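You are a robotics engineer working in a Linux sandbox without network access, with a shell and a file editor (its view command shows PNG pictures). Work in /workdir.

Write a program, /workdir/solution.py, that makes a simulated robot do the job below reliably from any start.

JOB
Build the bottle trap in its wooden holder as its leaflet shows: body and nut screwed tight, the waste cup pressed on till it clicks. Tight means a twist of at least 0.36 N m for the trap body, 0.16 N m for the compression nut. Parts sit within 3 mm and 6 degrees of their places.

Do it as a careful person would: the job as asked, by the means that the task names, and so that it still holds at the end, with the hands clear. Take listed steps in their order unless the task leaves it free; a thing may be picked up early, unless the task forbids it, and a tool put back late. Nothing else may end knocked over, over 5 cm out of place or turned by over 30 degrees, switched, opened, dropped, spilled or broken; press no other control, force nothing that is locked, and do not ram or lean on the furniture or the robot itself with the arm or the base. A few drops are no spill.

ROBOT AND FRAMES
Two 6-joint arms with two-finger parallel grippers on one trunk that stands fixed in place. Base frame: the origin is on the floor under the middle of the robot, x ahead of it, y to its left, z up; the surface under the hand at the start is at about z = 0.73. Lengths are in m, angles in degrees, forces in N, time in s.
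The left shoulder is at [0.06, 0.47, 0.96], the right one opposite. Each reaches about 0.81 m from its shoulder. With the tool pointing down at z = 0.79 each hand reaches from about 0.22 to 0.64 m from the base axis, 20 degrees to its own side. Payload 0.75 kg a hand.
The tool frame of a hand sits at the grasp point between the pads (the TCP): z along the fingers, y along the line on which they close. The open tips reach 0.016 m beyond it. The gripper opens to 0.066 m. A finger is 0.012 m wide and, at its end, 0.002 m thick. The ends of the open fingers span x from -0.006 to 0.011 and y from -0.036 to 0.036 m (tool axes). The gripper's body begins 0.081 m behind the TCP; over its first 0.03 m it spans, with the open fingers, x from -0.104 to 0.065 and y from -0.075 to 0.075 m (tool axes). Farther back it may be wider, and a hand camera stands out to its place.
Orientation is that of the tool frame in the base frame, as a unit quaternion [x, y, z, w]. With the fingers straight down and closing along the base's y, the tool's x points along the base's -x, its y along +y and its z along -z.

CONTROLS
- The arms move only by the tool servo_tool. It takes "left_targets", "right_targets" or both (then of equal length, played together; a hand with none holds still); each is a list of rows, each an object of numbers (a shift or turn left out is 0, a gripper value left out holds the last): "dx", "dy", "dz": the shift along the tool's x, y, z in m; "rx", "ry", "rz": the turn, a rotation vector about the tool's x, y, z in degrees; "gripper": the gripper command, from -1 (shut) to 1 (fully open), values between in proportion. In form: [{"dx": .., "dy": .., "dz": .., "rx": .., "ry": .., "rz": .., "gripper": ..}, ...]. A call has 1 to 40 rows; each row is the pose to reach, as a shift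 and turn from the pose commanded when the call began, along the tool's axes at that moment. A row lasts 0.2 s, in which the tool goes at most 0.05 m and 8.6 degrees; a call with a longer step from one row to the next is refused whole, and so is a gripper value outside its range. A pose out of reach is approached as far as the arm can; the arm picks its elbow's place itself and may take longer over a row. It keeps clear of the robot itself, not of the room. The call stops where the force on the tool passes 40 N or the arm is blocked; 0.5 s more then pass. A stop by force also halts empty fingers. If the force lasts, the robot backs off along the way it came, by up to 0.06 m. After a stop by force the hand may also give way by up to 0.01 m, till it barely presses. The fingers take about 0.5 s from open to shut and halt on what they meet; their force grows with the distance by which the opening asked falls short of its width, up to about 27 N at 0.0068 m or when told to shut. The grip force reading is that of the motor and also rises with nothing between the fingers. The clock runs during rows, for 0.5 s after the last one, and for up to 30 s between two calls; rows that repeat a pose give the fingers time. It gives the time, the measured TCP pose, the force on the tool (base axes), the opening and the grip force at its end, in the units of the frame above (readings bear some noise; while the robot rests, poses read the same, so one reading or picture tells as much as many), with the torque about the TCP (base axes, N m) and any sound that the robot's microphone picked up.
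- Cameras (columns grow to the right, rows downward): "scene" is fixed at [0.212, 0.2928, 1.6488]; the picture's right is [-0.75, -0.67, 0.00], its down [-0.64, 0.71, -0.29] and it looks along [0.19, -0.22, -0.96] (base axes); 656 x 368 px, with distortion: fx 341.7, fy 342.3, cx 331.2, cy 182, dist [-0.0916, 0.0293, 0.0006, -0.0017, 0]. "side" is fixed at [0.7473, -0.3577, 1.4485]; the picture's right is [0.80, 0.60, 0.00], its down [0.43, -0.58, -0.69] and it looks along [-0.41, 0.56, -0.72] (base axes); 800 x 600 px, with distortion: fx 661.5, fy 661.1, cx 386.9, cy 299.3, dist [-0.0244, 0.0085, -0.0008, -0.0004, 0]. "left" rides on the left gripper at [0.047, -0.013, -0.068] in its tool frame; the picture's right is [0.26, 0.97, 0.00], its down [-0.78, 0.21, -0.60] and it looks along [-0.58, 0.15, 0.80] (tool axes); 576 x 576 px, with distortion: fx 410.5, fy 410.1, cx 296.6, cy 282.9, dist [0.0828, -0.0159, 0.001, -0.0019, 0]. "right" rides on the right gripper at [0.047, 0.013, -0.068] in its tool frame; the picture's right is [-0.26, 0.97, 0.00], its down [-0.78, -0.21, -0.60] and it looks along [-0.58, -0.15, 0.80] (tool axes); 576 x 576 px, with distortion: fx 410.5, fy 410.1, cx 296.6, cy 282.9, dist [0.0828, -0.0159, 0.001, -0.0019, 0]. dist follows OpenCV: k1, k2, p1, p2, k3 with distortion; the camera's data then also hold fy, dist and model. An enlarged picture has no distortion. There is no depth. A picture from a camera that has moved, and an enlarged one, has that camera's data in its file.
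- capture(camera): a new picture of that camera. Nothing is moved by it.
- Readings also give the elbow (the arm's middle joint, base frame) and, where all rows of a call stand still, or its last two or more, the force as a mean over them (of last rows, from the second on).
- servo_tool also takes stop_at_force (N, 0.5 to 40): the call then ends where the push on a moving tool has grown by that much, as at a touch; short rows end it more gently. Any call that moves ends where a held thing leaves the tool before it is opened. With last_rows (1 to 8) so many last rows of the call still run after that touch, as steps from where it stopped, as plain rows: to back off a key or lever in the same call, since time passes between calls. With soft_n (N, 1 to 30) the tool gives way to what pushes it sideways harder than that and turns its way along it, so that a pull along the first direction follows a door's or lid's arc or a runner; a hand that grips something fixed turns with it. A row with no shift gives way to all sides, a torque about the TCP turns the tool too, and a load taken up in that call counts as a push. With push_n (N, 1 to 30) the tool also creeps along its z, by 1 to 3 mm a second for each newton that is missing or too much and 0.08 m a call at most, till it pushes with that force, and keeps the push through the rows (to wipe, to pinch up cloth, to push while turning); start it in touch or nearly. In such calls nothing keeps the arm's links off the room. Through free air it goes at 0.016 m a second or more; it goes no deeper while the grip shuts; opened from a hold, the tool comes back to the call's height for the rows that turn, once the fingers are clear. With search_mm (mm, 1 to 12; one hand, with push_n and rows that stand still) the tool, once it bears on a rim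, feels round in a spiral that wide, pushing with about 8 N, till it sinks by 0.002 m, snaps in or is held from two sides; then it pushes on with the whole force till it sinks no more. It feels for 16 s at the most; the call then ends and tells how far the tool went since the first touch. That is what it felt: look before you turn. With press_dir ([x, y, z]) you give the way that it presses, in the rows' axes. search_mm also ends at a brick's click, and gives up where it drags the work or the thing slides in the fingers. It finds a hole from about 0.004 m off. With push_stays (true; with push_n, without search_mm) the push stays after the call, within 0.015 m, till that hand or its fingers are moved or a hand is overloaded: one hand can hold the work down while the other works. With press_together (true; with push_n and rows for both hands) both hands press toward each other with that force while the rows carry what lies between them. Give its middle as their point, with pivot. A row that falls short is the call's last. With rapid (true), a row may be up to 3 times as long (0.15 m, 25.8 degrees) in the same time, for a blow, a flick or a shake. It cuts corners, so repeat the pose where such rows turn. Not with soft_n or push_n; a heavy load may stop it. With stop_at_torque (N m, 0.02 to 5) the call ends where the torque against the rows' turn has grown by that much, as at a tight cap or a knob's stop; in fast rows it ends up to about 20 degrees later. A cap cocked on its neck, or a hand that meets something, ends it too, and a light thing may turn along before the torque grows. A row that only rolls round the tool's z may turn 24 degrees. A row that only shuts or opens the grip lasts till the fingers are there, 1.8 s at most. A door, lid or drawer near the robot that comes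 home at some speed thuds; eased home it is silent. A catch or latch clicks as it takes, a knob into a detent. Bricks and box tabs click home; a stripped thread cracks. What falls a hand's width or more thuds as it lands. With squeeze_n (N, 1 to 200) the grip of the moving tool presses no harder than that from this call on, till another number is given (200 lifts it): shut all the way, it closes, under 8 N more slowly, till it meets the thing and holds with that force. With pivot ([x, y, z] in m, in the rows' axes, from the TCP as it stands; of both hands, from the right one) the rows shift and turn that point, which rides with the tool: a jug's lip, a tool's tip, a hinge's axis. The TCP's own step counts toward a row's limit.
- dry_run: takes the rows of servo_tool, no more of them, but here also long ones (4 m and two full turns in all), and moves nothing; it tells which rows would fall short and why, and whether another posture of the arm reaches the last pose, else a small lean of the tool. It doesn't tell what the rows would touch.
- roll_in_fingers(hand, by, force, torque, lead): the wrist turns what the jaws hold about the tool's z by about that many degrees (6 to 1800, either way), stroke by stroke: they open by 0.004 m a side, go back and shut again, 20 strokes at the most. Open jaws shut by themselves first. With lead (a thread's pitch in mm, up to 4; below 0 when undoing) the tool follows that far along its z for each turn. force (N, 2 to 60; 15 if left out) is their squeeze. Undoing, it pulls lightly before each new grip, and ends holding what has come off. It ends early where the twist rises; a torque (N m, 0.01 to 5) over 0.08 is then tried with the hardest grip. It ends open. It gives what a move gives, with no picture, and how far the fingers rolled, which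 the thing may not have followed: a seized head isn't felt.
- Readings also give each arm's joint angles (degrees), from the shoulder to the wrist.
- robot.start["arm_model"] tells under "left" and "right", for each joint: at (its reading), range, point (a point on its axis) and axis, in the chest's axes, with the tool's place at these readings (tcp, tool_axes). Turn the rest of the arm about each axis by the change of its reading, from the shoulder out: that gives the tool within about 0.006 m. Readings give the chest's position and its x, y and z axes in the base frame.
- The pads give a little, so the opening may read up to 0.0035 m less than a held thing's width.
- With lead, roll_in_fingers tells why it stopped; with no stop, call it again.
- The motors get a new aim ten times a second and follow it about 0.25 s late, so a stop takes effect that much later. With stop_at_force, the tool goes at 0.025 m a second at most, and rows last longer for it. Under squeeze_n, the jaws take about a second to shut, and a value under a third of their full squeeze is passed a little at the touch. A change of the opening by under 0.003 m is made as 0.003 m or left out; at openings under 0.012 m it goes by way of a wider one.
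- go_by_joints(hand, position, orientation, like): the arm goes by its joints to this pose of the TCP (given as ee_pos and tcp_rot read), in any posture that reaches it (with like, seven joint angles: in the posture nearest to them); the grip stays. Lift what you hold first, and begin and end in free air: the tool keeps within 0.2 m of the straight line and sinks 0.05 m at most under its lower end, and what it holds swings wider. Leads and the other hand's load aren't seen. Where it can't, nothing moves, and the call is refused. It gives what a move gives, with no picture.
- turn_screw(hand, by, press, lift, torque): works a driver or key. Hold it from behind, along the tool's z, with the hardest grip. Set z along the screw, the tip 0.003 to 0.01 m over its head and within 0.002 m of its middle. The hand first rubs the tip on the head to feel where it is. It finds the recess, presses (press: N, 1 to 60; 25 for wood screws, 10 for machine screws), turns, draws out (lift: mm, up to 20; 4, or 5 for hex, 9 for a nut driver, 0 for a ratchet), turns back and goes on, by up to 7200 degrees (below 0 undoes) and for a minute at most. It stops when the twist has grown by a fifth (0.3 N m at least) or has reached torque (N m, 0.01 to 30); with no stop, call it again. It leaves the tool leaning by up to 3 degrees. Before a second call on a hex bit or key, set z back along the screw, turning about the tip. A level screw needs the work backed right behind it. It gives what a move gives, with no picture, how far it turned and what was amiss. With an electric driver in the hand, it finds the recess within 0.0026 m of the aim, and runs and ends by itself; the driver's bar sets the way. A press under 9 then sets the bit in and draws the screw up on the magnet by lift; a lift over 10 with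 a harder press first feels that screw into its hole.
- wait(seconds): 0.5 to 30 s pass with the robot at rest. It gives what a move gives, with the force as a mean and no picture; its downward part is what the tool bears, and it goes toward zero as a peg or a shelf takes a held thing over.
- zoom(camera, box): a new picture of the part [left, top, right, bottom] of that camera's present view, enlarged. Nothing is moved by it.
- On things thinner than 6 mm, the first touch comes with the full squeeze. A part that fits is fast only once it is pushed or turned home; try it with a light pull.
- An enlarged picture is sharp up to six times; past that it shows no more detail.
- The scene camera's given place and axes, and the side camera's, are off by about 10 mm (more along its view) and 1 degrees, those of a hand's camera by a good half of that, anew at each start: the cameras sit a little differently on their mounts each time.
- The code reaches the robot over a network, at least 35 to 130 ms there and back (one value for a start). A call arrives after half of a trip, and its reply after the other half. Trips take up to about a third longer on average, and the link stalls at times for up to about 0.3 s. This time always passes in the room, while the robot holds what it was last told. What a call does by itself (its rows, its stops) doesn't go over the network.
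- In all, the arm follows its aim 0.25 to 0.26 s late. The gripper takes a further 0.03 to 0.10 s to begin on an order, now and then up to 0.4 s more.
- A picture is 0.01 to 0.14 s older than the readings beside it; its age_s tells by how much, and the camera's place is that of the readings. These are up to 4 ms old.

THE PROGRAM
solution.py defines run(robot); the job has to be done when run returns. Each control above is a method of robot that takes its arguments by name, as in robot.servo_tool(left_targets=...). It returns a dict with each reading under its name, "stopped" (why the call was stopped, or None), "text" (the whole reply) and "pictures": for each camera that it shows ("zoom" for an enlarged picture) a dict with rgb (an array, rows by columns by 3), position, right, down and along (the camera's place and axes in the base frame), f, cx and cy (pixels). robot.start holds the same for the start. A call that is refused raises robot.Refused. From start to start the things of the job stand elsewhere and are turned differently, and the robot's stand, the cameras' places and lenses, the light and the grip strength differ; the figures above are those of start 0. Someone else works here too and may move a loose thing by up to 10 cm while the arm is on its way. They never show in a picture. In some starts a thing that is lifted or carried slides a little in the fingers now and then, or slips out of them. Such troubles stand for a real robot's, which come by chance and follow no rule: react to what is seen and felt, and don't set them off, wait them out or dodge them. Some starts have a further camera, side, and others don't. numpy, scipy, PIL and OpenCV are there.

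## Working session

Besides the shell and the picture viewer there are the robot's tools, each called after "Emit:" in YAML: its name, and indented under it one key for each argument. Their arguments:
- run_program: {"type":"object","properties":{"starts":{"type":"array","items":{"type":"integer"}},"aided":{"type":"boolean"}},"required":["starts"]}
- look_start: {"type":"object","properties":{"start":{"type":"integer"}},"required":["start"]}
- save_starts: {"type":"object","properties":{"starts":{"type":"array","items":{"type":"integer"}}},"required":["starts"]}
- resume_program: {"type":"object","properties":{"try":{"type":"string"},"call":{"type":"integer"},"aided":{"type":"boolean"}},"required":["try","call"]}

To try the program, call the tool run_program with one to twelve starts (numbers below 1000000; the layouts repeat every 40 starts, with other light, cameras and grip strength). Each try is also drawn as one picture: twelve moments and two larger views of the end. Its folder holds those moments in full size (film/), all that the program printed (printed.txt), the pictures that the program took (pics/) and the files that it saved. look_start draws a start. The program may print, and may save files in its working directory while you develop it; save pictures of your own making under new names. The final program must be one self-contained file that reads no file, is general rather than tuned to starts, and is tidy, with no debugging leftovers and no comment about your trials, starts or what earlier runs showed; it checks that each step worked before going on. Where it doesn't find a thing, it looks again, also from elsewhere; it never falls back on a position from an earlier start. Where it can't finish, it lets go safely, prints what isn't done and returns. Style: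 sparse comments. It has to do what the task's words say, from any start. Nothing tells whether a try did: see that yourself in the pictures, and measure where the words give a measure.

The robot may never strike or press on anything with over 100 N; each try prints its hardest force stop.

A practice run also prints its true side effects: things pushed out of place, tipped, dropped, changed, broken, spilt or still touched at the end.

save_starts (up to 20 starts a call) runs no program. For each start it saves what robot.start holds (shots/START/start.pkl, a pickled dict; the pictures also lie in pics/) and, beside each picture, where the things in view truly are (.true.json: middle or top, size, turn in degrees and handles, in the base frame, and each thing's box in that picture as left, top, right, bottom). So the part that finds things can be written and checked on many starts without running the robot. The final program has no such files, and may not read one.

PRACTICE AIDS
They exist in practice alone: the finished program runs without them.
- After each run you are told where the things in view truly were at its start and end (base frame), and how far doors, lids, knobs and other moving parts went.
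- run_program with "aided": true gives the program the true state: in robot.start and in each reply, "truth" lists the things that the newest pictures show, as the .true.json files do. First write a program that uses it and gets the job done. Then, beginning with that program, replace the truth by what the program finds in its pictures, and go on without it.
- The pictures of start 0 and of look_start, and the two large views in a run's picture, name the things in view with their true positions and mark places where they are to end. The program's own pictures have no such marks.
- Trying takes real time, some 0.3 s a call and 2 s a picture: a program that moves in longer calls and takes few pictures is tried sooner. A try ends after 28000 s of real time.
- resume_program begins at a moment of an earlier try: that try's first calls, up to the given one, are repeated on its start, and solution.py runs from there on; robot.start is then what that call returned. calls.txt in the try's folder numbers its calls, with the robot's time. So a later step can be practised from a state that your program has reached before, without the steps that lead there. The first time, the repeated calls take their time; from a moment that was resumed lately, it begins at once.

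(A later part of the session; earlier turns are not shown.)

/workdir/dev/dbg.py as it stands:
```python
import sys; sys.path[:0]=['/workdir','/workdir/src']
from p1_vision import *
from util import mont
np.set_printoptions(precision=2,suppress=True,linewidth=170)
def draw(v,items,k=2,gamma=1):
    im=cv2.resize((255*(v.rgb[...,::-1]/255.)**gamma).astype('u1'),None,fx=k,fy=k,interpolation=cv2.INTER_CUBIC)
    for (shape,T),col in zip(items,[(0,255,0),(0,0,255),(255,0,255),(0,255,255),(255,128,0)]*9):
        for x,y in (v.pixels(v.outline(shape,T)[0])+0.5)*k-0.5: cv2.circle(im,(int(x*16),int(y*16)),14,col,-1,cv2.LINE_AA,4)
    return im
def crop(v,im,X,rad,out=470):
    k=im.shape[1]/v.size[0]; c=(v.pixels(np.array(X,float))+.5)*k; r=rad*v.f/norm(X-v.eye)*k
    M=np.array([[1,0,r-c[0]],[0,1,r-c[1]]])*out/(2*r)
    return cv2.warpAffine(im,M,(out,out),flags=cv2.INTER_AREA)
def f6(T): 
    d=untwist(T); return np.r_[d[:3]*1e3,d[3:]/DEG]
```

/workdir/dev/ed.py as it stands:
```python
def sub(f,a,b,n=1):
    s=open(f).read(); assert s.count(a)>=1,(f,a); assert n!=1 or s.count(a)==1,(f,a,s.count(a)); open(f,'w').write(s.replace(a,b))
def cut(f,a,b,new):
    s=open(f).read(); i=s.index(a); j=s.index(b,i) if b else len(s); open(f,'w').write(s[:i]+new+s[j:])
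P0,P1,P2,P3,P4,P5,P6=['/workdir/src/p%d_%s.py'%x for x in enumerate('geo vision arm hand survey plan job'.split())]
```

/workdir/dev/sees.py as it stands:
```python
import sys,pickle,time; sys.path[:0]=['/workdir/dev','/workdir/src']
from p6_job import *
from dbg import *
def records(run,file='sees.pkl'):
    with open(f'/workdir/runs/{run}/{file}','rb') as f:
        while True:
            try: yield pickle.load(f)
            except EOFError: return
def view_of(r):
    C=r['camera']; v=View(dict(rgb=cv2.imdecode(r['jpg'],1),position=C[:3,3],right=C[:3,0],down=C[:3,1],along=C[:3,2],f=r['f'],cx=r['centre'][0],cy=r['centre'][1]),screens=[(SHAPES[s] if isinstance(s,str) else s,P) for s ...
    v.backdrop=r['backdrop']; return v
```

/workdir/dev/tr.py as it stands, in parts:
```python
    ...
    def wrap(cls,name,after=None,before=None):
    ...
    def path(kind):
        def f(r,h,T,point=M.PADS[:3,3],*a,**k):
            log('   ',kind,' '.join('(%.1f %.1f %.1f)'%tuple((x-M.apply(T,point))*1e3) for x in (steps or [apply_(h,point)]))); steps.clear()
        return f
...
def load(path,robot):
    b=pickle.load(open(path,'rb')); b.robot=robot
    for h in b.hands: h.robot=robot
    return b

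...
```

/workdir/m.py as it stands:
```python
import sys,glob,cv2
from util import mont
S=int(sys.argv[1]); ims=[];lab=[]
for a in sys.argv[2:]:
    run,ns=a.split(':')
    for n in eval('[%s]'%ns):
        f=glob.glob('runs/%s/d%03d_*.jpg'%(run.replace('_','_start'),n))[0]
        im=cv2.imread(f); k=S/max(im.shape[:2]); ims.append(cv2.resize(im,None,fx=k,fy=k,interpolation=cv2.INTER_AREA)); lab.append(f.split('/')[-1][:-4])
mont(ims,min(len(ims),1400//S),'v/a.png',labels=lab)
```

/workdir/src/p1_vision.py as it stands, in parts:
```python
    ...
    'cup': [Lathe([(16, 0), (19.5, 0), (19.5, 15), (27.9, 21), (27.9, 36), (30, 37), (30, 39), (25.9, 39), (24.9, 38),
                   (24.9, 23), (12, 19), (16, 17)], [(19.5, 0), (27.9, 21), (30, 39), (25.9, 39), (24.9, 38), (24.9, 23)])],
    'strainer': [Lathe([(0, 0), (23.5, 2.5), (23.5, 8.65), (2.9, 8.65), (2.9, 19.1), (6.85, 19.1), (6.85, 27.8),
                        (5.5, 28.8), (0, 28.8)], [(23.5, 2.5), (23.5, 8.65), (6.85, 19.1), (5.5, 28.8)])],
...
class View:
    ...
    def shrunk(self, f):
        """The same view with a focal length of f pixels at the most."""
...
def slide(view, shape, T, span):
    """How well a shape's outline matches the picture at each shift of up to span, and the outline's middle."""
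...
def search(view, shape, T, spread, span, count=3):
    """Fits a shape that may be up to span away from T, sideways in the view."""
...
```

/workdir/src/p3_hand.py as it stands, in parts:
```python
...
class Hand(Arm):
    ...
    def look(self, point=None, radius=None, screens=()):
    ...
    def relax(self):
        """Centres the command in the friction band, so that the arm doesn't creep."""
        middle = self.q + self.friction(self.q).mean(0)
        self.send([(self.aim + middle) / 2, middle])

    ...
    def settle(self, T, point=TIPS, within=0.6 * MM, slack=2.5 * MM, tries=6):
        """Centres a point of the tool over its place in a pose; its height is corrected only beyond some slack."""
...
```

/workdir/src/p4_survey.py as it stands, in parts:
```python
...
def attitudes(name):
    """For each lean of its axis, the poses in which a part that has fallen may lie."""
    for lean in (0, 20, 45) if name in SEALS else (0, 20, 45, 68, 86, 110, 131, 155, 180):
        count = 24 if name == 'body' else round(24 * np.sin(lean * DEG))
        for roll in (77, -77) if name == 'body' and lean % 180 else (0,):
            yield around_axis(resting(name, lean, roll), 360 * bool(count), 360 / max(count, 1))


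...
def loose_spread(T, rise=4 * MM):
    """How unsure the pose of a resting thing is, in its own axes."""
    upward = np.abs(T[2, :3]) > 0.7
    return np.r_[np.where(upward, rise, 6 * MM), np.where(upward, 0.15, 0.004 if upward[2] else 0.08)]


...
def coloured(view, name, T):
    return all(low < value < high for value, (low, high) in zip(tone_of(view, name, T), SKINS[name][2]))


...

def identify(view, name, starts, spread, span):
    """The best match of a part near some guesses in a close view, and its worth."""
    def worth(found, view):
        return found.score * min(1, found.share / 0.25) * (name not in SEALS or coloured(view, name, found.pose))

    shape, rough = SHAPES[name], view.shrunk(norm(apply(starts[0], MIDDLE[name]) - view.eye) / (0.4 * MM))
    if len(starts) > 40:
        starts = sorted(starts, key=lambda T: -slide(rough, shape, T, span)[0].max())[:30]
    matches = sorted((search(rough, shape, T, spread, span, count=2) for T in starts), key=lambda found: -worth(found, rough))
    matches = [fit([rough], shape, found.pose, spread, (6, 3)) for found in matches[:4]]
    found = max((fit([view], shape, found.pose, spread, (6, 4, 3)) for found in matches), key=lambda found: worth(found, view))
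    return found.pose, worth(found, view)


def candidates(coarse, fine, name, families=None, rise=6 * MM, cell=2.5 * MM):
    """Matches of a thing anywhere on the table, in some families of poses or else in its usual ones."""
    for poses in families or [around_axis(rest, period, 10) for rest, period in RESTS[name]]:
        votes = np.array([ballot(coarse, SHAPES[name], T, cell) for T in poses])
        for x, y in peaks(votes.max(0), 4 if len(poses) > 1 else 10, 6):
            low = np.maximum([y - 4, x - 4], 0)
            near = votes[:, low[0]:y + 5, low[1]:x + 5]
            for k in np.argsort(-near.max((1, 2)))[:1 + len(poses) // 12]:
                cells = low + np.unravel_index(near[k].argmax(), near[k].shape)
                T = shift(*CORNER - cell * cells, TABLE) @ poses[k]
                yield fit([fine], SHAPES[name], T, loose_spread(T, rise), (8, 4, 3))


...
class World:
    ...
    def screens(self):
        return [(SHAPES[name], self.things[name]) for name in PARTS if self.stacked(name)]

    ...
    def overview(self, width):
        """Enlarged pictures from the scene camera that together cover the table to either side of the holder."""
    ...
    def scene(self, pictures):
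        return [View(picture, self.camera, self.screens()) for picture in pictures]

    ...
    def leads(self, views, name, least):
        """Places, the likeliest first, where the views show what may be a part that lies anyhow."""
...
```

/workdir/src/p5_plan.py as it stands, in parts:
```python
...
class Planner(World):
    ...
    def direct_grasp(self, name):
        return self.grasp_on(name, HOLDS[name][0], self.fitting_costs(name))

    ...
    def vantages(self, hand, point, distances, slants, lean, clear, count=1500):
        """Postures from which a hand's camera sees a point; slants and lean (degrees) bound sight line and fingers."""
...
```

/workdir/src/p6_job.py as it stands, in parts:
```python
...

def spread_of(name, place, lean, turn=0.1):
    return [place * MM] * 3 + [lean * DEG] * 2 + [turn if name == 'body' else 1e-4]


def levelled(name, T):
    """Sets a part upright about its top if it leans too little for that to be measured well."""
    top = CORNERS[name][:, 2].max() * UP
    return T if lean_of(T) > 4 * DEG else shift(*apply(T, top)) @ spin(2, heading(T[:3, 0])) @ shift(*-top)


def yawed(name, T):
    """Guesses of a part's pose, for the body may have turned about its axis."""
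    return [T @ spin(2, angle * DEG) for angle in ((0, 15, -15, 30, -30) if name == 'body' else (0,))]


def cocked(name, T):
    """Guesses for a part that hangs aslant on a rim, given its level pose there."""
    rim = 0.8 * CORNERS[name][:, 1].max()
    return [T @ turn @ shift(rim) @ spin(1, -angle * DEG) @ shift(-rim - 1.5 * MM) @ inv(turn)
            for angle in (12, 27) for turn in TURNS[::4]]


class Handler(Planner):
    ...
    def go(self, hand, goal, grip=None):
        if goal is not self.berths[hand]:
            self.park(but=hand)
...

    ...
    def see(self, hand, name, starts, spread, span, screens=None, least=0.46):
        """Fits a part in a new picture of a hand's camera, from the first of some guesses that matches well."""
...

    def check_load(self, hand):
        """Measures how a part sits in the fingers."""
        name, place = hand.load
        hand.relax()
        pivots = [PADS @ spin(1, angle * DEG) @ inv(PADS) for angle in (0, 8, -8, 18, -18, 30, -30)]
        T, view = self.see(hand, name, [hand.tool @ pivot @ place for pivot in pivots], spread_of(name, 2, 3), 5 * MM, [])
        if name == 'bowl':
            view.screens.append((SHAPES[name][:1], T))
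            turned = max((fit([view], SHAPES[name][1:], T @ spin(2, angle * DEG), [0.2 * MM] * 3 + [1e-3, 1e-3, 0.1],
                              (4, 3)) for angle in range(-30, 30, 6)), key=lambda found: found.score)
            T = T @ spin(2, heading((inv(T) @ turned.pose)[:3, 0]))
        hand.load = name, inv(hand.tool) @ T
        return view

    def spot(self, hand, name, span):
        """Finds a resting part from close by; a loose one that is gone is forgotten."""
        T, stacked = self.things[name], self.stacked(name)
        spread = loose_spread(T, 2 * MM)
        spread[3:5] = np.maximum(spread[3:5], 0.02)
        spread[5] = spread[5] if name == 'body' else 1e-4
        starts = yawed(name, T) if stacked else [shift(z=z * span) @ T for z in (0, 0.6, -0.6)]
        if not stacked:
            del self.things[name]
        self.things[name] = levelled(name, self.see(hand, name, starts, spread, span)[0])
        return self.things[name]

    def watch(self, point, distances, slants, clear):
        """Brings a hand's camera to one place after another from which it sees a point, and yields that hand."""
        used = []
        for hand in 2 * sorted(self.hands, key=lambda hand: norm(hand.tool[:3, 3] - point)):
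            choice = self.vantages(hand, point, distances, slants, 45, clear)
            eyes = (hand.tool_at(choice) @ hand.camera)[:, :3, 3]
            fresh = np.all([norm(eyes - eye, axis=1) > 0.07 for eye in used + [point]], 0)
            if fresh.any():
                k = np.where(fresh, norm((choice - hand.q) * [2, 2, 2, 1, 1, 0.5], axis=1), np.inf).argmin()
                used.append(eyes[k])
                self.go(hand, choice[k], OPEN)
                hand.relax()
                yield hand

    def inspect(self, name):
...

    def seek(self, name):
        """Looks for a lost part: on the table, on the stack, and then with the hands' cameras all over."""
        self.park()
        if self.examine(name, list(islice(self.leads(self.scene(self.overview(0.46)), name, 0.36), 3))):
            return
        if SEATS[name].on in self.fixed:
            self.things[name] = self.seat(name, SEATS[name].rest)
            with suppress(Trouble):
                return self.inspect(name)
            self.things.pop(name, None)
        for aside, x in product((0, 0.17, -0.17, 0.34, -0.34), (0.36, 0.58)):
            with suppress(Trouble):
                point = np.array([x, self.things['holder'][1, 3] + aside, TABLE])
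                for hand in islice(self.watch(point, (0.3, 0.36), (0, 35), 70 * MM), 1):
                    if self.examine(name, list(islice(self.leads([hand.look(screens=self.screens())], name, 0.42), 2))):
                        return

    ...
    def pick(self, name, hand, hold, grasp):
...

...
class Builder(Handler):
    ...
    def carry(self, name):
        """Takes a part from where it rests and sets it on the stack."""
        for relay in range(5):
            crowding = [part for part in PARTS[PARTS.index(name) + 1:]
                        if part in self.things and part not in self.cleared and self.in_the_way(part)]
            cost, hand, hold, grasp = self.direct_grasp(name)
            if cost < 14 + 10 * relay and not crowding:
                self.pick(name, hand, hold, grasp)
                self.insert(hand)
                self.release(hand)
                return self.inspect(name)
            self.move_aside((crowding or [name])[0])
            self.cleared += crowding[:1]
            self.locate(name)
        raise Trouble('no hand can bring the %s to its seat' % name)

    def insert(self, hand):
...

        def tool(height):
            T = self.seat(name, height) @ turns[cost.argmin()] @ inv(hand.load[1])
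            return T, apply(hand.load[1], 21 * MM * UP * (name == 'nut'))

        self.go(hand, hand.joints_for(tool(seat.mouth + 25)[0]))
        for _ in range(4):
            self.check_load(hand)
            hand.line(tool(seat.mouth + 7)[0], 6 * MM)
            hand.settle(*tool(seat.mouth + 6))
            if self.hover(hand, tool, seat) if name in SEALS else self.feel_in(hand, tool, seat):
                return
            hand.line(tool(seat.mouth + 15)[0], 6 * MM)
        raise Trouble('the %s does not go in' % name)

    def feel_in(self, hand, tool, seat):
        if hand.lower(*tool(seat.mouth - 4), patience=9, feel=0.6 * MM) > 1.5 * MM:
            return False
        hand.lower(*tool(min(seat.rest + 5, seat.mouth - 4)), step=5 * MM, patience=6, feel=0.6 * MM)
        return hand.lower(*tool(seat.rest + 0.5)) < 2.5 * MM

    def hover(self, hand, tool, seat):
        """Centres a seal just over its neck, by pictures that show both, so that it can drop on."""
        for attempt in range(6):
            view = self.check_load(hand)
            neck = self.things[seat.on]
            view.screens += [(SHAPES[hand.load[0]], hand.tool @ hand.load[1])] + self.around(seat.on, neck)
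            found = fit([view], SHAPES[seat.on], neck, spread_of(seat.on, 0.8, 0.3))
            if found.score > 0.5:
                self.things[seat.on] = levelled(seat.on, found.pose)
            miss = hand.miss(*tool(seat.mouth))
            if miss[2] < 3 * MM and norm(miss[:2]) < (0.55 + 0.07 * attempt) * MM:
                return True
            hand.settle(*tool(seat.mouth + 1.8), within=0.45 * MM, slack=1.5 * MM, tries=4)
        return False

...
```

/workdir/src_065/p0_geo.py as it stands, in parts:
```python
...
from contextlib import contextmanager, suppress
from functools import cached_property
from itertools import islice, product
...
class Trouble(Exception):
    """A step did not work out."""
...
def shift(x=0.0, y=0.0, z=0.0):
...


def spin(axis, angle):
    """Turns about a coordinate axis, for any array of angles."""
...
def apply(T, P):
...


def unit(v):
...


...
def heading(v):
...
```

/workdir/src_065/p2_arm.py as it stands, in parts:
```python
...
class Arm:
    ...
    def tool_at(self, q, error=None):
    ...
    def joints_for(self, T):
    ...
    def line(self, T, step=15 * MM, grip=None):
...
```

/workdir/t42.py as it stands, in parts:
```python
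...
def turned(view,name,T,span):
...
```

View /workdir/v/a.png

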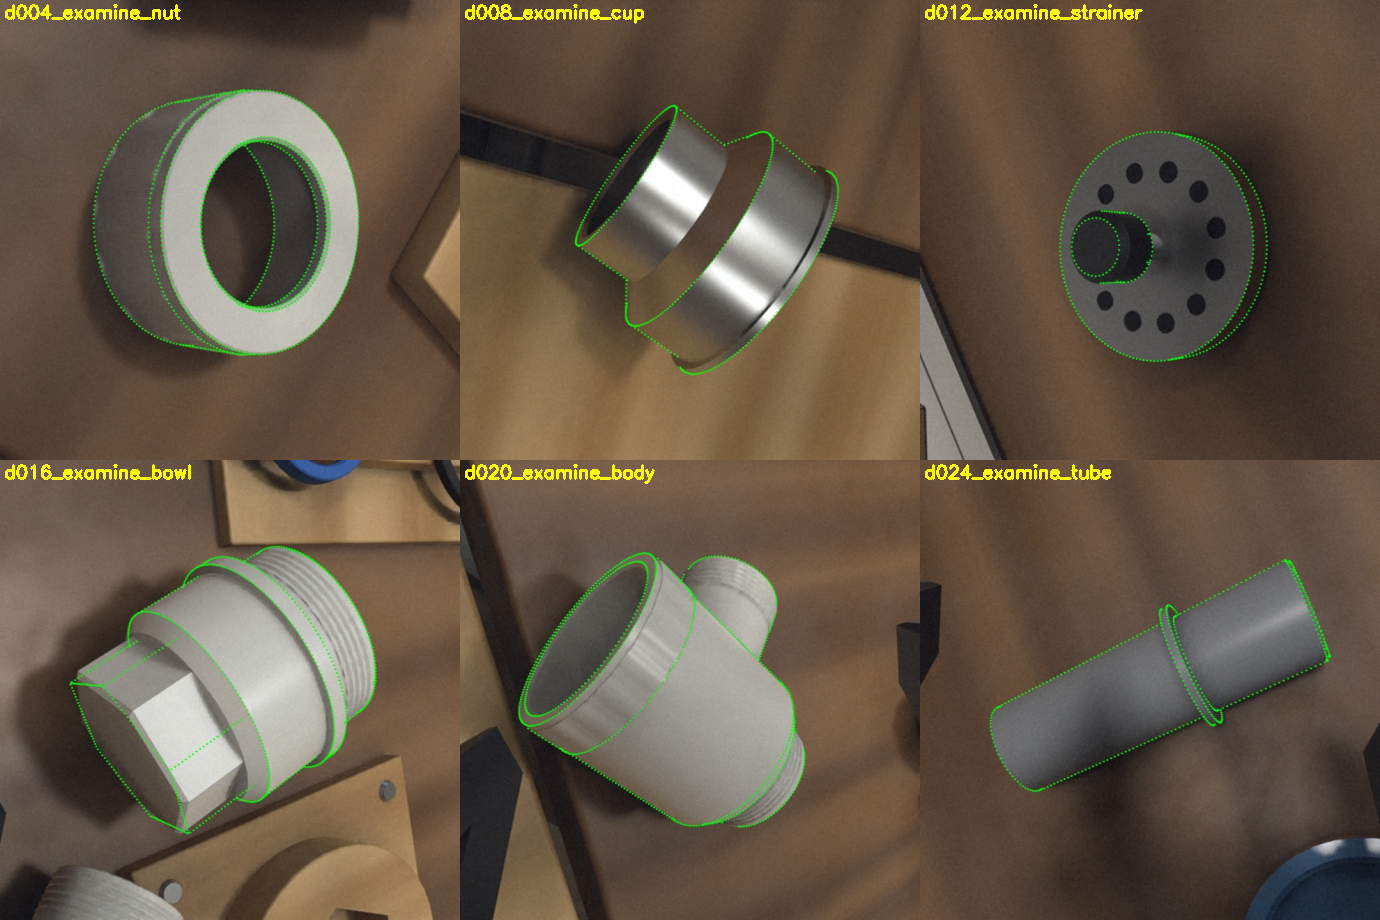

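```bash
cd /workdir && python t42.py bowl 06[5] ; python t42.py bowl 059; grep "^take bowl [lr]" runs/065*/log.txt runs/059*/log.txt | cut -c1-130; grep -m12 "see.* bowl d" runs/065_start15/log.txt | cut -c1-170; ls runs/065_start16/d00[1-5]* runs/065_start17/d00[1-5]*
```

```text
065 14 sp  -21 0.00/0.00 n0   | sp  -21 0.00/0.00 n0   | ch    2 0.79/0.38 n17 
065 15 sp    8 0.00/0.00 n0   | sp    8 0.00/0.00 n0   | ch   -4 0.98/0.00 n1   | ch  -30 0.00/0.00 n0  
065 16 sp   -2 0.00/0.00 n0   | sp   -2 0.00/0.00 n0   | ch    5 0.48/0.10 n7   | ch   17 0.54/0.09 n7  
065 17 sp  -25 0.63/0.09 n7   | sp    1 0.83/0.33 n68  | ch    1 0.80/0.27 n60  | ch    2 0.82/0.34 n59 
059 10 sp    7 0.00/0.00 n0   | sp    1 0.66/0.33 n50  | ch   -1 0.83/0.21 n59  | ch   -0 0.83/0.27 n58 
059 11 sp   12 0.00/0.00 n0   | sp   -0 0.85/0.19 n26  | ch   -0 0.74/0.21 n34  | ch    1 0.76/0.22 n35 
059 13 sp   20 0.00/0.00 n0   | sp  -15 0.64/0.11 n10  | ch  -10 0.69/0.19 n13  | ch    0 0.74/0.23 n13 
059 5 sp   14 0.00/0.00 n0   | sp    3 0.84/0.17 n13  | ch   -0 0.77/0.28 n41  | ch   -1 0.78/0.33 n43 
059 9 sp  -21 0.00/0.00 n0   | sp   -2 0.86/0.17 n11  | ch   -1 0.76/0.40 n37  | ch   -5 0.72/0.32 n31 
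runs/065_start14/log.txt:take bowl left w 49 lean 50 [ 24.6  58.7  60.4  56.2  51.5 -98.3] t=224 c=89
runs/065_start15/log.txt:take bowl left w 49 lean 20 [  20.3   18.2  125.3   27.6   42.  -118.9] t=308 c=150
runs/065_start15/log.txt:take bowl left w 49 lean 20 [ 66.1  49.1  66.    6.7  44.3 -17.3] t=490 c=284
runs/065_start15/log.txt:take bowl left w 49 lean 20 [ 66.2  49.3  65.7   6.5  44.2 -17.8] t=672 c=416
runs/065_start16/log.txt:take bowl left w 49 lean 30 [ 45.4  50.   67.4 -30.5  64.5  99.3] t=210 c=93
runs/065_start17/log.txt:take bowl left w 49 lean 20 [ 44.2  28.9 105.3 -24.6  42.4  94.2] t=233 c=96
runs/059_start10/log.txt:take bowl right w 49 lean 30 [-41.8  62.1  43.5  -3.7  46.1   2.8] t=197 c=91
runs/059_start11/log.txt:take bowl right w 49 lean 30 [-55.5  57.9  51.4  13.8  43.3 -37.1] t=286 c=132
runs/059_start13/log.txt:take bowl right w 49 lean 20 [-64.5  52.4  60.   -1.6  50.8  14.4] t=221 c=88
runs/059_start5/log.txt:take bowl left w 49 lean 20 [ 47.1  34.3  95.2 -24.3  42.6  74.1] t=228 c=96
runs/059_start9/log.txt:take bowl left w 49 lean 20 [ 24.4  32.5  98.2 -20.7  44.3  74.2] t=209 c=91
  see spot bowl d [-1.  -0.8 -0.2 -0.2  0.6  0. ] at [346.2 276.6 730. ] lean 0.1 0.82 372 sh 0.61 #7 tone 0.24 -0.27
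  see spot bowl d [-0.1  0.1  0.1  0.   0.   0. ] at [346.2 276.7 730.1] lean 0.1 0.84 719 sh 0.84 #8 tone 0.18 -0.27
  see check_load bowl d [ 0.2  0.1  0.3 -0.2 -0.3 -0. ] at [346.8 276.8 775.9] lean 0.5 0.83 589 sh 0.84 #9 tone 0.07 -0.27
  see check_load bowl d [ 0.1  0.1  0.   0.1 -0.  -0.2] at [490.6  70.  780.3] lean 0.2 0.76 589 sh 0.85 #10 tone -0.17 -0.29
  see check_load bowl d [ 1.7  3.2  0.2  3.3 -1.8 -0. ] at [481.9  67.7 768.5] lean 4.6 0.70 595 sh 0.83 #11 tone 0.04 -0.28
  see check_load bowl d [ 2.   2.2  0.4  2.3 -2.  -0. ] at [481.2  69.7 769. ] lean 4.3 0.76 588 sh 0.81 #12 tone -0.26 -0.29
  see check_load bowl d [ 2.3  2.3  0.1  2.4 -2.4 -0. ] at [482.4  66.6 770.4] lean 3.9 0.74 571 sh 0.79 #13 tone -0.13 -0.29
  see check_load bowl d [ 0.9  1.1  0.   1.2 -1.  -0. ] at [485.9  72.2 791.3] lean 2.7 0.75 556 sh 0.79 #14 tone 0.02 -0.28
  see spot bowl d [ 0.7 -0.5  1.   0.1 -0.  -0. ] at [ 300.9 -111.9  731.1] lean 0.1 0.77 379 sh 0.61 #15 tone 0.44 -0.25
  see spot bowl d [-0.1 -0.3  0.2 -0.1  0.   0. ] at [ 300.7 -112.   731.3] lean 0.1 0.83 712 sh 0.83 #16 tone 0.33 -0.25
  see check_load bowl d [ 1.2  0.8 -0.2 -0.1  0.1  0. ] at [ 301.4 -110.   773.4] lean 0.1 0.79 576 sh 0.83 #17 tone 0.26 -0.25
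  see check_load bowl d [ 0.1  0.  -0.   0.  -0.1  0.1] at [488.8  70.7 777.3] lean 0.2 0.82 575 sh 0.83 #18 tone 0.12 -0.26
runs/065_start16/d001_spot_bowl.jpg
runs/065_start16/d002_spot_bowl.jpg
runs/065_start16/d003_check_load_bowl.jpg
runs/065_start16/d004_check_load_bowl.jpg
runs/065_start16/d005_inspect_bowl.jpg
runs/065_start17/d001_spot_bowl.jpg
runs/065_start17/d002_spot_bowl.jpg
runs/065_start17/d003_check_load_bowl.jpg
runs/065_start17/d004_check_load_bowl.jpg
runs/065_start17/d005_inspect_bowl.jpg
```

```bash
cd /workdir && python m.py 345 065_15:8,10 065_16:2,4 065_17:2,4 065_14:2,3
```

```text
(no output)
```

View /workdir/v/a.png

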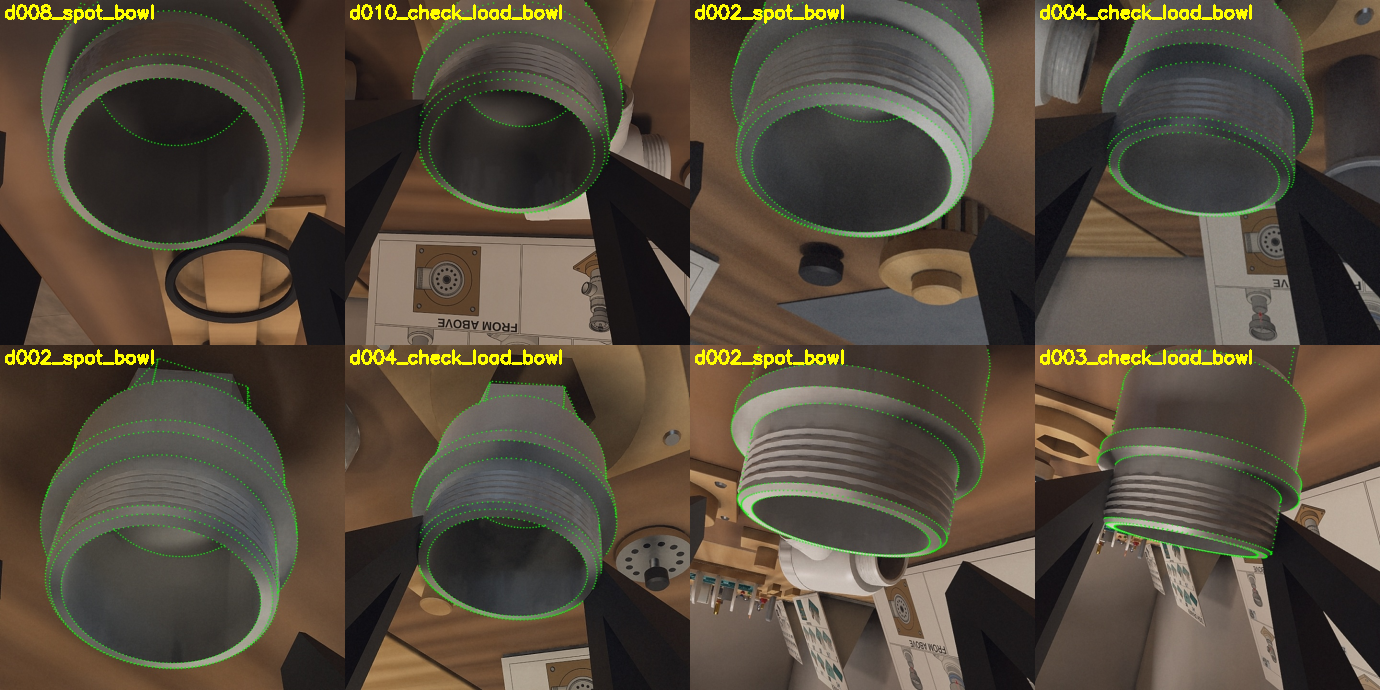

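```bash
cd /workdir && python t42.py body 06[57] ; python t42.py body 059
```

```text
065 15 sp 1(1) 0.86/0.33 n23 | sp -1(-1) 0.87/0.35 n40 | ch 1(0) 0.76/0.30 n25 | ch -0(-0) 0.91/0.34 n25 | in 1(1) 0.85/0.30 n56 | sp 0(1) 0.81/0.21 n47 | sp 0(-1) 0.64/0.27 n30 | in 5(5) 0.67/0.32 n39 | sp 0(0) 0.74/0.28 n41 | sp 0(0) 0.77/0.29 n36 | in 7(5) 0.54/0.31 n36
065 16 sp -2(-2) 0.73/0.37 n41 | sp 1(0) 0.75/0.36 n30 | ch 1(1) 0.98/0.27 n9 | sp 1(1) 0.74/0.39 n52 | sp 0(-2) 0.56/0.37 n40 | ch -18(-2) 0.36/0.26 n23 | ch -24(-3) 0.22/0.16 n25 | in 7(5) 0.62/0.34 n45 | sp 1(3) 0.68/0.31 n30 | sp 1(2) 0.65/0.30 n15 | in 0(3) 0.49/0.35 n129 | sp 0(0) 0.87/0.27 n10 | sp -0(-0) 0.74/0.26 n22 | in 5(4) 0.56/0.37 n129
065 17 sp 2(2) 0.80/0.30 n56 | sp 1(0) 0.76/0.27 n34 | ch -1(-1) 0.89/0.30 n17 | sp 0(0) 0.81/0.38 n40 | sp -0(-1) 0.78/0.44 n52 | ch 0(0) 0.87/0.34 n31 | ch -0(0) 0.94/0.27 n31 | in 0(0) 0.72/0.33 n137 | sp 1(1) 0.83/0.23 n53 | sp 0(-0) 0.79/0.26 n59 | in 35(-15) 0.35/0.28 n37 | sp 24(24) 0.77/0.19 n30 | sp 0(28) 0.77/0.37 n42 | in -28(-28) 0.88/0.35 n82 | sp 0(-32) 0.88/0.32 n29 | sp 30(30) 0.84/0.23 n44 | in 2(3) 0.79/0.38 n55 | sp -1(-1) 0.84/0.27 n31 | sp 0(0) 0.94/0.27 n14 | in 12(12) 0.57/0.35 n26
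067 16 sp -4(-4) 0.73/0.35 n43 | sp 0(0) 0.81/0.35 n27 | ch 1(1) 0.97/0.22 n8 | ex 1(1) 0.83/0.26 n60
059 10 sp -1(-1) 0.78/0.47 n103 | sp 2(2) 0.77/0.55 n34 | ch -2(7) 0.76/0.35 n15 | ch -10(-0) 0.75/0.34 n15 | in -8(-8) 0.79/0.39 n56 | sp -1(1) 0.68/0.25 n34 | sp -0(-0) 0.90/0.25 n30 | in 7(7) 0.76/0.30 n57 | sp -1(-1) 0.69/0.32 n39 | sp 0(20) 0.78/0.33 n34 | in -13(-13) 0.73/0.30 n36
059 11 sp 1(1) 0.90/0.22 n31 | sp -1(-1) 0.70/0.30 n45 | ch 0(0) 0.77/0.25 n27 | ch -1(-1) 0.91/0.23 n28 | in -1(2) 0.35/0.29 n33 | sp -1(-1) 0.78/0.19 n20 | sp -0(-0) 0.69/0.22 n18 | in 6(5) 0.41/0.29 n135 | sp 36(3) 0.14/0.12 n28 | sp 0(0) 0.75/0.19 n20 | in 12(9) 0.41/0.32 n133
059 13 sp 0(-0) 0.79/0.34 n70 | sp 1(1) 0.87/0.24 n48 | ch 1(1) 0.86/0.27 n27 | sp 1(1) 0.74/0.39 n49 | sp -1(-1) 0.71/0.47 n34 | ch -36(1) 0.28/0.16 n33 | ch -30(-0) 0.29/0.26 n31 | in 1(2) 0.71/0.23 n37 | sp -1(-1) 0.75/0.24 n16 | sp 0(0) 0.74/0.14 n14 | in 7(7) 0.79/0.28 n49 | sp 0(0) 0.86/0.14 n10 | sp -0(-0) 0.88/0.19 n10 | in 11(11) 0.48/0.39 n129
059 5 sp 0(0) 0.88/0.25 n22 | sp 0(0) 0.73/0.28 n55 | ch -1(-2) 0.80/0.33 n39 | ch -0(1) 0.81/0.27 n40 | in -1(-0) 0.83/0.30 n52 | sp 1(1) 0.77/0.22 n40 | sp -0(0) 0.78/0.21 n36 | in 23(21) 0.62/0.27 n39 | sp 30(1) 0.32/0.09 n11 | sp -0(-0) 0.71/0.09 n10 | in 5(5) 0.76/0.27 n135
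059 9 sp 0(0) 0.82/0.38 n35 | sp 0(0) 0.80/0.39 n27 | ch 1(1) 0.59/0.28 n16 | ch -3(-2) 0.73/0.37 n17 | in 0(0) 0.78/0.35 n59 | sp 1(1) 0.81/0.21 n54 | sp -0(-0) 0.59/0.23 n34 | in 7(6) 0.74/0.22 n48 | sp -0(-1) 0.67/0.28 n45 | sp 0(0) 0.64/0.27 n36 | in 5(4) 0.61/0.24 n41
```

```bash
cd /workdir && cat > e.py <<'EOF'
import sys; sys.path[:0]=['dev']
from ed import *
sub(P1,"[(19.5, 0), (27.9, 21), (30, 39), (25.9, 39), (24.9, 38), (24.9, 23)])],","\n                  [(16, 0), (19.5, 0), (19.5, 15), (27.9, 21), (30, 39), (25.9, 39), (24.9, 38), (24.9, 23)])],")
sub(P1,"(16, 17)], \n","(16, 17)],\n")
cut(P4,"def identify(","def candidates(",'''def turned(view, name, T):
    """Turns a pose about its axis till the bowl's hexagon or the body's outlet matches, if the view shows that well."""
    def worth(found):
        return found.score * min(1, found.count / 30)

    if len(SHAPES[name]) == 1:
        return T
    view, spread = copy(view), [0.2 * MM] * 3 + [1e-3, 1e-3, 0.1]
    view.screens = view.screens + [(SHAPES[name][:1], T)]
    found = max((fit([view], SHAPES[name][1:], T @ spin(2, angle * DEG), spread, (7, 4, 3)) for angle in range(-42, 43, 6)),
                key=worth)
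    angle = wrap(heading((inv(T) @ found.pose)[:3, 0]), (60 if name == 'bowl' else 360) * DEG)
    return T @ spin(2, angle) if worth(found) > 0.45 else T


def identify(view, name, starts, spread, span):
    """The best match of a part near some guesses in a close view, and its worth."""
    def worth(found, view):
        return found.score * min(1, found.share / 0.25) * (name not in SEALS or coloured(view, name, found.pose))

    shape, rough = SHAPES[name], view.shrunk(norm(apply(starts[0], MIDDLE[name]) - view.eye) / (0.4 * MM))
    if len(starts) > 40:
        starts = sorted(starts, key=lambda T: -slide(rough, shape, T, span)[0].max())[:30]
    matches = sorted((search(rough, shape, T, spread, span, count=2) for T in starts), key=lambda found: -worth(found, rough))
    matches = [fit([view], shape, fit([rough], shape, found.pose, spread, (6, 3)).pose, spread, (6, 4, 3))
               for found in matches[:4]]
    found = max(matches, key=lambda found: worth(found, view))
    found = fit([view], shape, turned(view, name, found.pose), spread, (4, 3))
    return found.pose, worth(found, view)


''')
sub(P0,"from functools","from copy import copy\nfrom functools")
cut(P6,"def spread_of(","def levelled(",'''def spread_of(place, lean):
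    return [place * MM] * 3 + [lean * DEG] * 2 + [1e-4]


''')
cut(P6,"def yawed(","def cocked(","")
cut(P6,"    def check_load(","    def seek(",'''    def check_load(self, hand):
        """Measures how a part sits in the fingers."""
        name, place = hand.load
        hand.relax()
        pivots = [PADS @ spin(1, angle * DEG) @ inv(PADS) for angle in (0, 8, -8, 18, -18, 30, -30)]
        T, view = self.see(hand, name, [hand.tool @ pivot @ place for pivot in pivots], spread_of(2, 3), 5 * MM, [])
        hand.load = name, inv(hand.tool) @ T
        return view

    def spot(self, hand, name, span):
        """Finds a resting part from close by; a loose one that is gone is forgotten."""
        T, stacked = self.things[name], self.stacked(name)
        spread = np.maximum(loose_spread(T, 2 * MM), [0, 0, 0, 0.02, 0.02, 0])
        spread[5] = 1e-4
        starts = [T] if stacked else [shift(z=z * span) @ T for z in (0, 0.6, -0.6)]
        if not stacked:
            del self.things[name]
        self.things[name] = levelled(name, self.see(hand, name, starts, spread, span)[0])
        return self.things[name]

    def watch(self, point, distances, slants, clear, across=None):
        """Brings a camera to one place after another from which it sees a point, and yields its hand.

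        across: a direction that it should see from aside and a little from the front."""
        used = []
        for hand in 2 * sorted(self.hands, key=lambda hand: norm(hand.tool[:3, 3] - point)):
            choice = self.vantages(hand, point, distances, slants, 45, clear)
            eyes = (hand.tool_at(choice) @ hand.camera)[:, :3, 3]
            fresh = np.all([norm(eyes - eye, axis=1) > 0.07 for eye in used + [point]], 0)
            if fresh.any():
                cost = norm((choice - hand.q) * [2, 2, 2, 1, 1, 0.5], axis=1)
                if across is not None:
                    cost += 20 * np.maximum(np.abs(unit(eyes - point) @ across - 0.3) - 0.25, 0)
                k = np.where(fresh, cost, np.inf).argmin()
                used.append(eyes[k])
                self.go(hand, choice[k], OPEN)
                hand.relax()
                yield hand

    def examine(self, name, starts, spread, span, least=0.46):
        """Measures a part from aside, from other sides if need be; one that isn't there is forgotten."""
        T = self.things[name] = starts[0]
        for hand in islice(self.watch(apply(T, MIDDLE[name]), np.array([0.125, 0.165]) + 2.5 * span,
                                      (28, 53) if self.stacked(name) else (38, 55), 17 * MM + span,
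                                      T[:3, 0] if name == 'body' else None), 3):
            with suppress(Trouble):
                self.things[name] = levelled(name, self.see(hand, name, starts, spread, span, least=least)[0])
                return
        del self.things[name]
        raise Trouble('the %s is not where it should be' % name)

    def inspect(self, name):
        """Measures where a part is on the stack."""
        seat, T = SEATS[name], self.things[name]
        level = [shift(*self.seat(name, z)[:3, 3]) @ spin(2, heading(T[:3, 0]))
                 for z in np.linspace(seat.home, seat.mouth, int(seat.mouth - seat.home) // 4 + 2)]
        self.examine(name, [T] + level + cocked(name, level[-1]), spread_of(2, 4), 3 * MM)

    def follow_up(self, name, views, least):
        """Looks closely at the places where some views may show a lost part, till it is found."""
        for T in list(islice(self.leads(views, name, least), 3)):
            middle = apply(T, MIDDLE[name])
            starts = [T] + [shift(*middle - apply(S, MIDDLE[name])) @ S for poses in attitudes(name) for S in poses]
            with suppress(Trouble):
                self.examine(name, starts, spread_of(4, 8), 20 * MM, 0.58)
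                return True
            self.things.pop(name, None)
        return False

''')
sub(P6,"if self.examine(name, list(islice(self.leads(self.scene(self.overview(0.46)), name, 0.36), 3))):","if self.follow_up(name, self.scene(self.overview(0.46)), 0.36):")
sub(P6,"if self.examine(name, list(islice(self.leads([hand.look(screens=self.screens())], name, 0.42), 2))):","if self.follow_up(name, [hand.look(screens=self.screens())], 0.42):")
sub(P6,"spread_of(seat.on, 0.8, 0.3)","spread_of(0.8, 0.3)")
sub(P6,"""            if cost < 14 + 10 * relay and not crowding:
                self.pick(name, hand, hold, grasp)
""","""            if cost < 14 + 10 * relay and not crowding:
                self.pick(name, hand, hold, grasp)
""")
sub(P6,"""            cost, hand, hold, grasp = self.direct_grasp(name)
""","""            if name == 'bowl' and not crowding and not self.stacked(name):
                self.examine(name, [self.things[name]], spread_of(4, 2), 12 * MM)  # its hexagon shows only from aside
            cost, hand, hold, grasp = self.direct_grasp(name)
""")
cut(P6,"        def tool(height):","    def feel_in(",'''        def tool(height):
            T = self.seat(name, height) @ turn @ inv(hand.load[1])
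            return T, apply(hand.load[1], 21 * MM * UP * (name == 'nut'))

        turn = turns[cost.argmin()]
        self.go(hand, hand.joints_for(tool(seat.mouth + 25)[0]))
        for angle in (0, 4, -4, 0, 8, -8) if name == 'bowl' else (0, 0, 0, 0):
            turn = turns[cost.argmin()] @ spin(2, angle * DEG)
            self.check_load(hand)
            hand.line(tool(seat.mouth + 7)[0], 6 * MM)
            hand.settle(*tool(seat.mouth + 6))
            if self.hover(hand, tool, seat) if name in SEALS else self.feel_in(hand, tool, seat):
                return
            hand.line(tool(seat.mouth + 15)[0], 6 * MM)
        raise Trouble('the %s does not go in' % name)

''')
EOF
python e.py; cat > t43.py <<'EOF'
import sys,glob,time; sys.path[:0]=['dev','src']
from sees import *
names=sys.argv[1].split(',')
for d in sorted(glob.glob('runs/%s*/sees.pkl'%sys.argv[2])):
    run=d.split('/')[1]; o=[]
    for r in records(run):
        if r['name'] not in names or r['T'] is None: continue
        st=r['starts']; st=[st[0]]+[S for S in st[1:] if r['name']!='body' or r['caller']=='examine' or abs(heading((inv(st[0])@S)[:3,0]))<0.1]
        sp=np.array(r['args'][0],float); sp[5]=1e-4
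        T,w=identify(view_of(r),r['name'],st,sp,r['args'][1]); d=f6(inv(r['T'])@T)
        o.append('%s %.2f %.1f %.0f/%.0f'%(r['caller'][:2],w,norm(d[:3]),heading((inv(st[0])@T)[:3,0])/DEG,heading((inv(st[0])@r['T'])[:3,0])/DEG))
    if o: print(run,' | '.join(o))
EOF
python t43.py body 065; python t43.py bowl,cup 06[57]; python t41.py 06 'tube seal' | tail -20; cat t41.py
```

```text
065_start15 sp 0.79 0.0 1/1 | sp 0.75 0.0 -1/-1 | ch 0.77 0.1 0/0 | ch 0.82 0.0 -0/-0 | in 0.75 0.0 0/1 | sp 0.83 0.0 1/1 | sp 0.76 0.1 -1/-1 | in 0.74 0.0 5/5 | sp 0.73 0.0 0/0 | sp 0.71 0.1 0/0 | in 0.73 0.0 5/5
065_start16 sp 0.66 0.0 -2/-2 | sp 0.71 0.0 0/0 | ch 0.73 0.0 0/1 | sp 0.71 0.0 1/1 | sp 0.73 0.1 0/-2 | ch 0.77 0.0 0/-2 | ch 0.83 0.1 -0/-3 | in 0.67 0.1 7/5 | sp 0.75 0.1 0/3 | sp 0.73 0.1 0/2 | in 0.67 0.2 0/3 | sp 0.74 0.1 0/0 | sp 0.72 0.1 -0/-0 | in 0.70 0.0 4/4
065_start17 sp 0.74 0.0 2/2 | sp 0.75 0.0 1/0 | ch 0.79 0.0 -1/-1 | sp 0.77 0.0 0/0 | sp 0.76 0.0 -0/-1 | ch 0.81 0.0 0/0 | ch 0.87 0.0 -0/0 | in 0.70 0.0 0/0 | sp 0.75 0.2 0/1 | sp 0.71 0.2 0/-0 | in 0.77 0.0 -0/-15 | sp 0.78 0.3 24/24 | sp 0.76 0.4 0/28 | in 0.76 0.1 -28/-28 | sp 0.73 0.5 0/-32 | sp 0.73 0.1 30/30 | in 0.77 0.0 2/3 | sp 0.76 0.1 -1/-1 | sp 0.77 0.0 -0/0 | in 0.72 0.0 12/12
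065_start14 sp 0.78 0.1 0/0 | sp 0.85 0.0 -0/0 | ch 0.85 0.0 -8/0
065_start15 sp 0.83 0.0 0/-0 | sp 0.83 0.0 0/0 | ch 0.84 0.0 0/-0 | sp 0.81 0.0 -0/-0 | sp 0.84 0.0 0/0 | ch 0.82 0.0 0/0 | ch 0.75 0.0 -0/-0 | ch 0.69 0.0 -0/-0 | ch 0.75 0.0 -0/-0 | ch 0.74 0.0 -0/-0 | ch 0.74 0.0 -0/-0 | sp 0.77 0.0 -0/-0 | sp 0.82 0.0 0/0 | ch 0.78 0.0 0/0 | ch 0.82 0.0 0/0 | ch 0.80 0.0 -0/-0 | ch 0.79 0.0 -0/-0 | ch 0.75 0.0 0/0 | ch 0.74 0.0 -0/-0 | sp 0.76 0.1 0/-0 | sp 0.83 0.0 0/0 | ch 0.76 0.0 0/0 | ch 0.80 0.0 -0/-0 | ch 0.80 0.0 0/0 | in 0.81 0.0 -0/-0
065_start16 sp 0.76 0.0 0/0 | sp 0.73 0.0 -0/0 | ch 0.73 0.0 -0/-0 | ch 0.75 0.0 0/0 | in 0.74 0.0 0/-0 | sp 0.80 0.0 0/0 | sp 0.81 0.0 0/0 | ch 0.79 0.0 -0/-0 | ch 0.81 0.0 0/0 | in 0.87 0.0 -0/-0 | in 0.87 0.0 0/0
065_start17 sp 0.73 0.0 -0/-0 | sp 0.73 0.0 13/0 | ch 0.72 0.1 13/0 | ch 0.75 0.1 1/-0 | in 0.76 0.0 0/0 | sp 0.86 0.0 -0/-0 | sp 0.85 0.0 0/0 | ch 0.85 0.0 0/0 | ch 0.85 0.0 0/0 | in 0.87 0.0 -0/-0 | in 0.87 0.0 -0/-0
067_start16 sp 0.80 0.0 0/0 | sp 0.82 0.0 0/0 | ch 0.80 0.0 -0/-0 | ex 0.68 0.1 -6/0 | sp 0.70 0.0 -0/-0 | sp 0.74 0.0 -0/-0 | ch 0.75 0.0 -0/-0 | ex 0.72 0.1 -23/0
065_start15 miss held 0.4 tan 0.5 z 2.8 tip 4.4 lean 9 -> z -7.4 tilt 22 high side -69
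065_start16 miss held 0.1 tan 0.1 z 0.8 tip 0.4 lean 18 -> z -6.1 tilt 22 high side -174
065_start16 miss held -0.5 tan -0.1 z 1.4 tip 2.3 lean 31 -> z -7.5 tilt 15 high side 9
065_start17 miss held -0.5 tan 0.4 z 0.5 tip 1.3 lean 17 -> z -5.7 tilt 18 high side -21
065_start17 miss held -0.3 tan -0.8 z 0.1 tip 0.8 lean 28 -> z -37.0 tilt 0 high side -10
import sys,glob,re; sys.path[:0]=['dev','src']
from sees import *
for d in sorted(glob.glob('runs/%s*/sees.pkl'%sys.argv[1])):
    run=d.split('/')[1]; R={r['n']:r for r in records(run)}; L=open(d.replace('sees.pkl','log.txt')).read().split('\n')
    for i,l in enumerate(L):
        if 'neck d' in l and 'grip' in L[i+1]:
            top=np.array(re.search(r'top \[(.*?)\]',l)[1].split(),float); n=int(l.split('#')[1]); r=R[n-1]
            if r['name']!=sys.argv[2]: continue
            load=np.array(re.search(r'\[(.*?)\]',L[i-1])[1].split(),float)
            T=r['T']; right=r['camera'][:3,0]; a=R.get(n+1)
            # tool y from camera axes
            side=[x for x in L[:i] if x.startswith('take')][-1]; sg=1 if ' left' in side else -1
            rr,al=np.array([0.2564*sg,0.9666,0]),np.array([-0.5779,0.1531*sg,0.8016]); Rt=r['camera'][:3,:3]@np.c_[rr,np.cross(al,rr),al].T
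            h=unit(-np.sign(load[1])*Rt[:,1]*[1,1,0]); t=np.cross(UP,h); m=T[:3,3]*1e3-top
            tip=(Rt@(np.array([3.6,0,16])-load))[2]-5*abs(Rt[2,0])
            o='%s miss held %.1f tan %.1f z %.1f tip %.1f lean %.0f'%(run,m@h,m@t,m[2],m[2]+tip,180-np.arccos(Rt[2,2])/DEG)
            if a and a['T'] is not None:
                z=a['T'][:3,2]; o+=' -> z %.1f tilt %.0f high side %.0f'%(a['T'][2,3]*1e3-top[2],lean_of(a['T'])/DEG,np.arctan2(-z@t,-z@h)/DEG)
            print(o)
```

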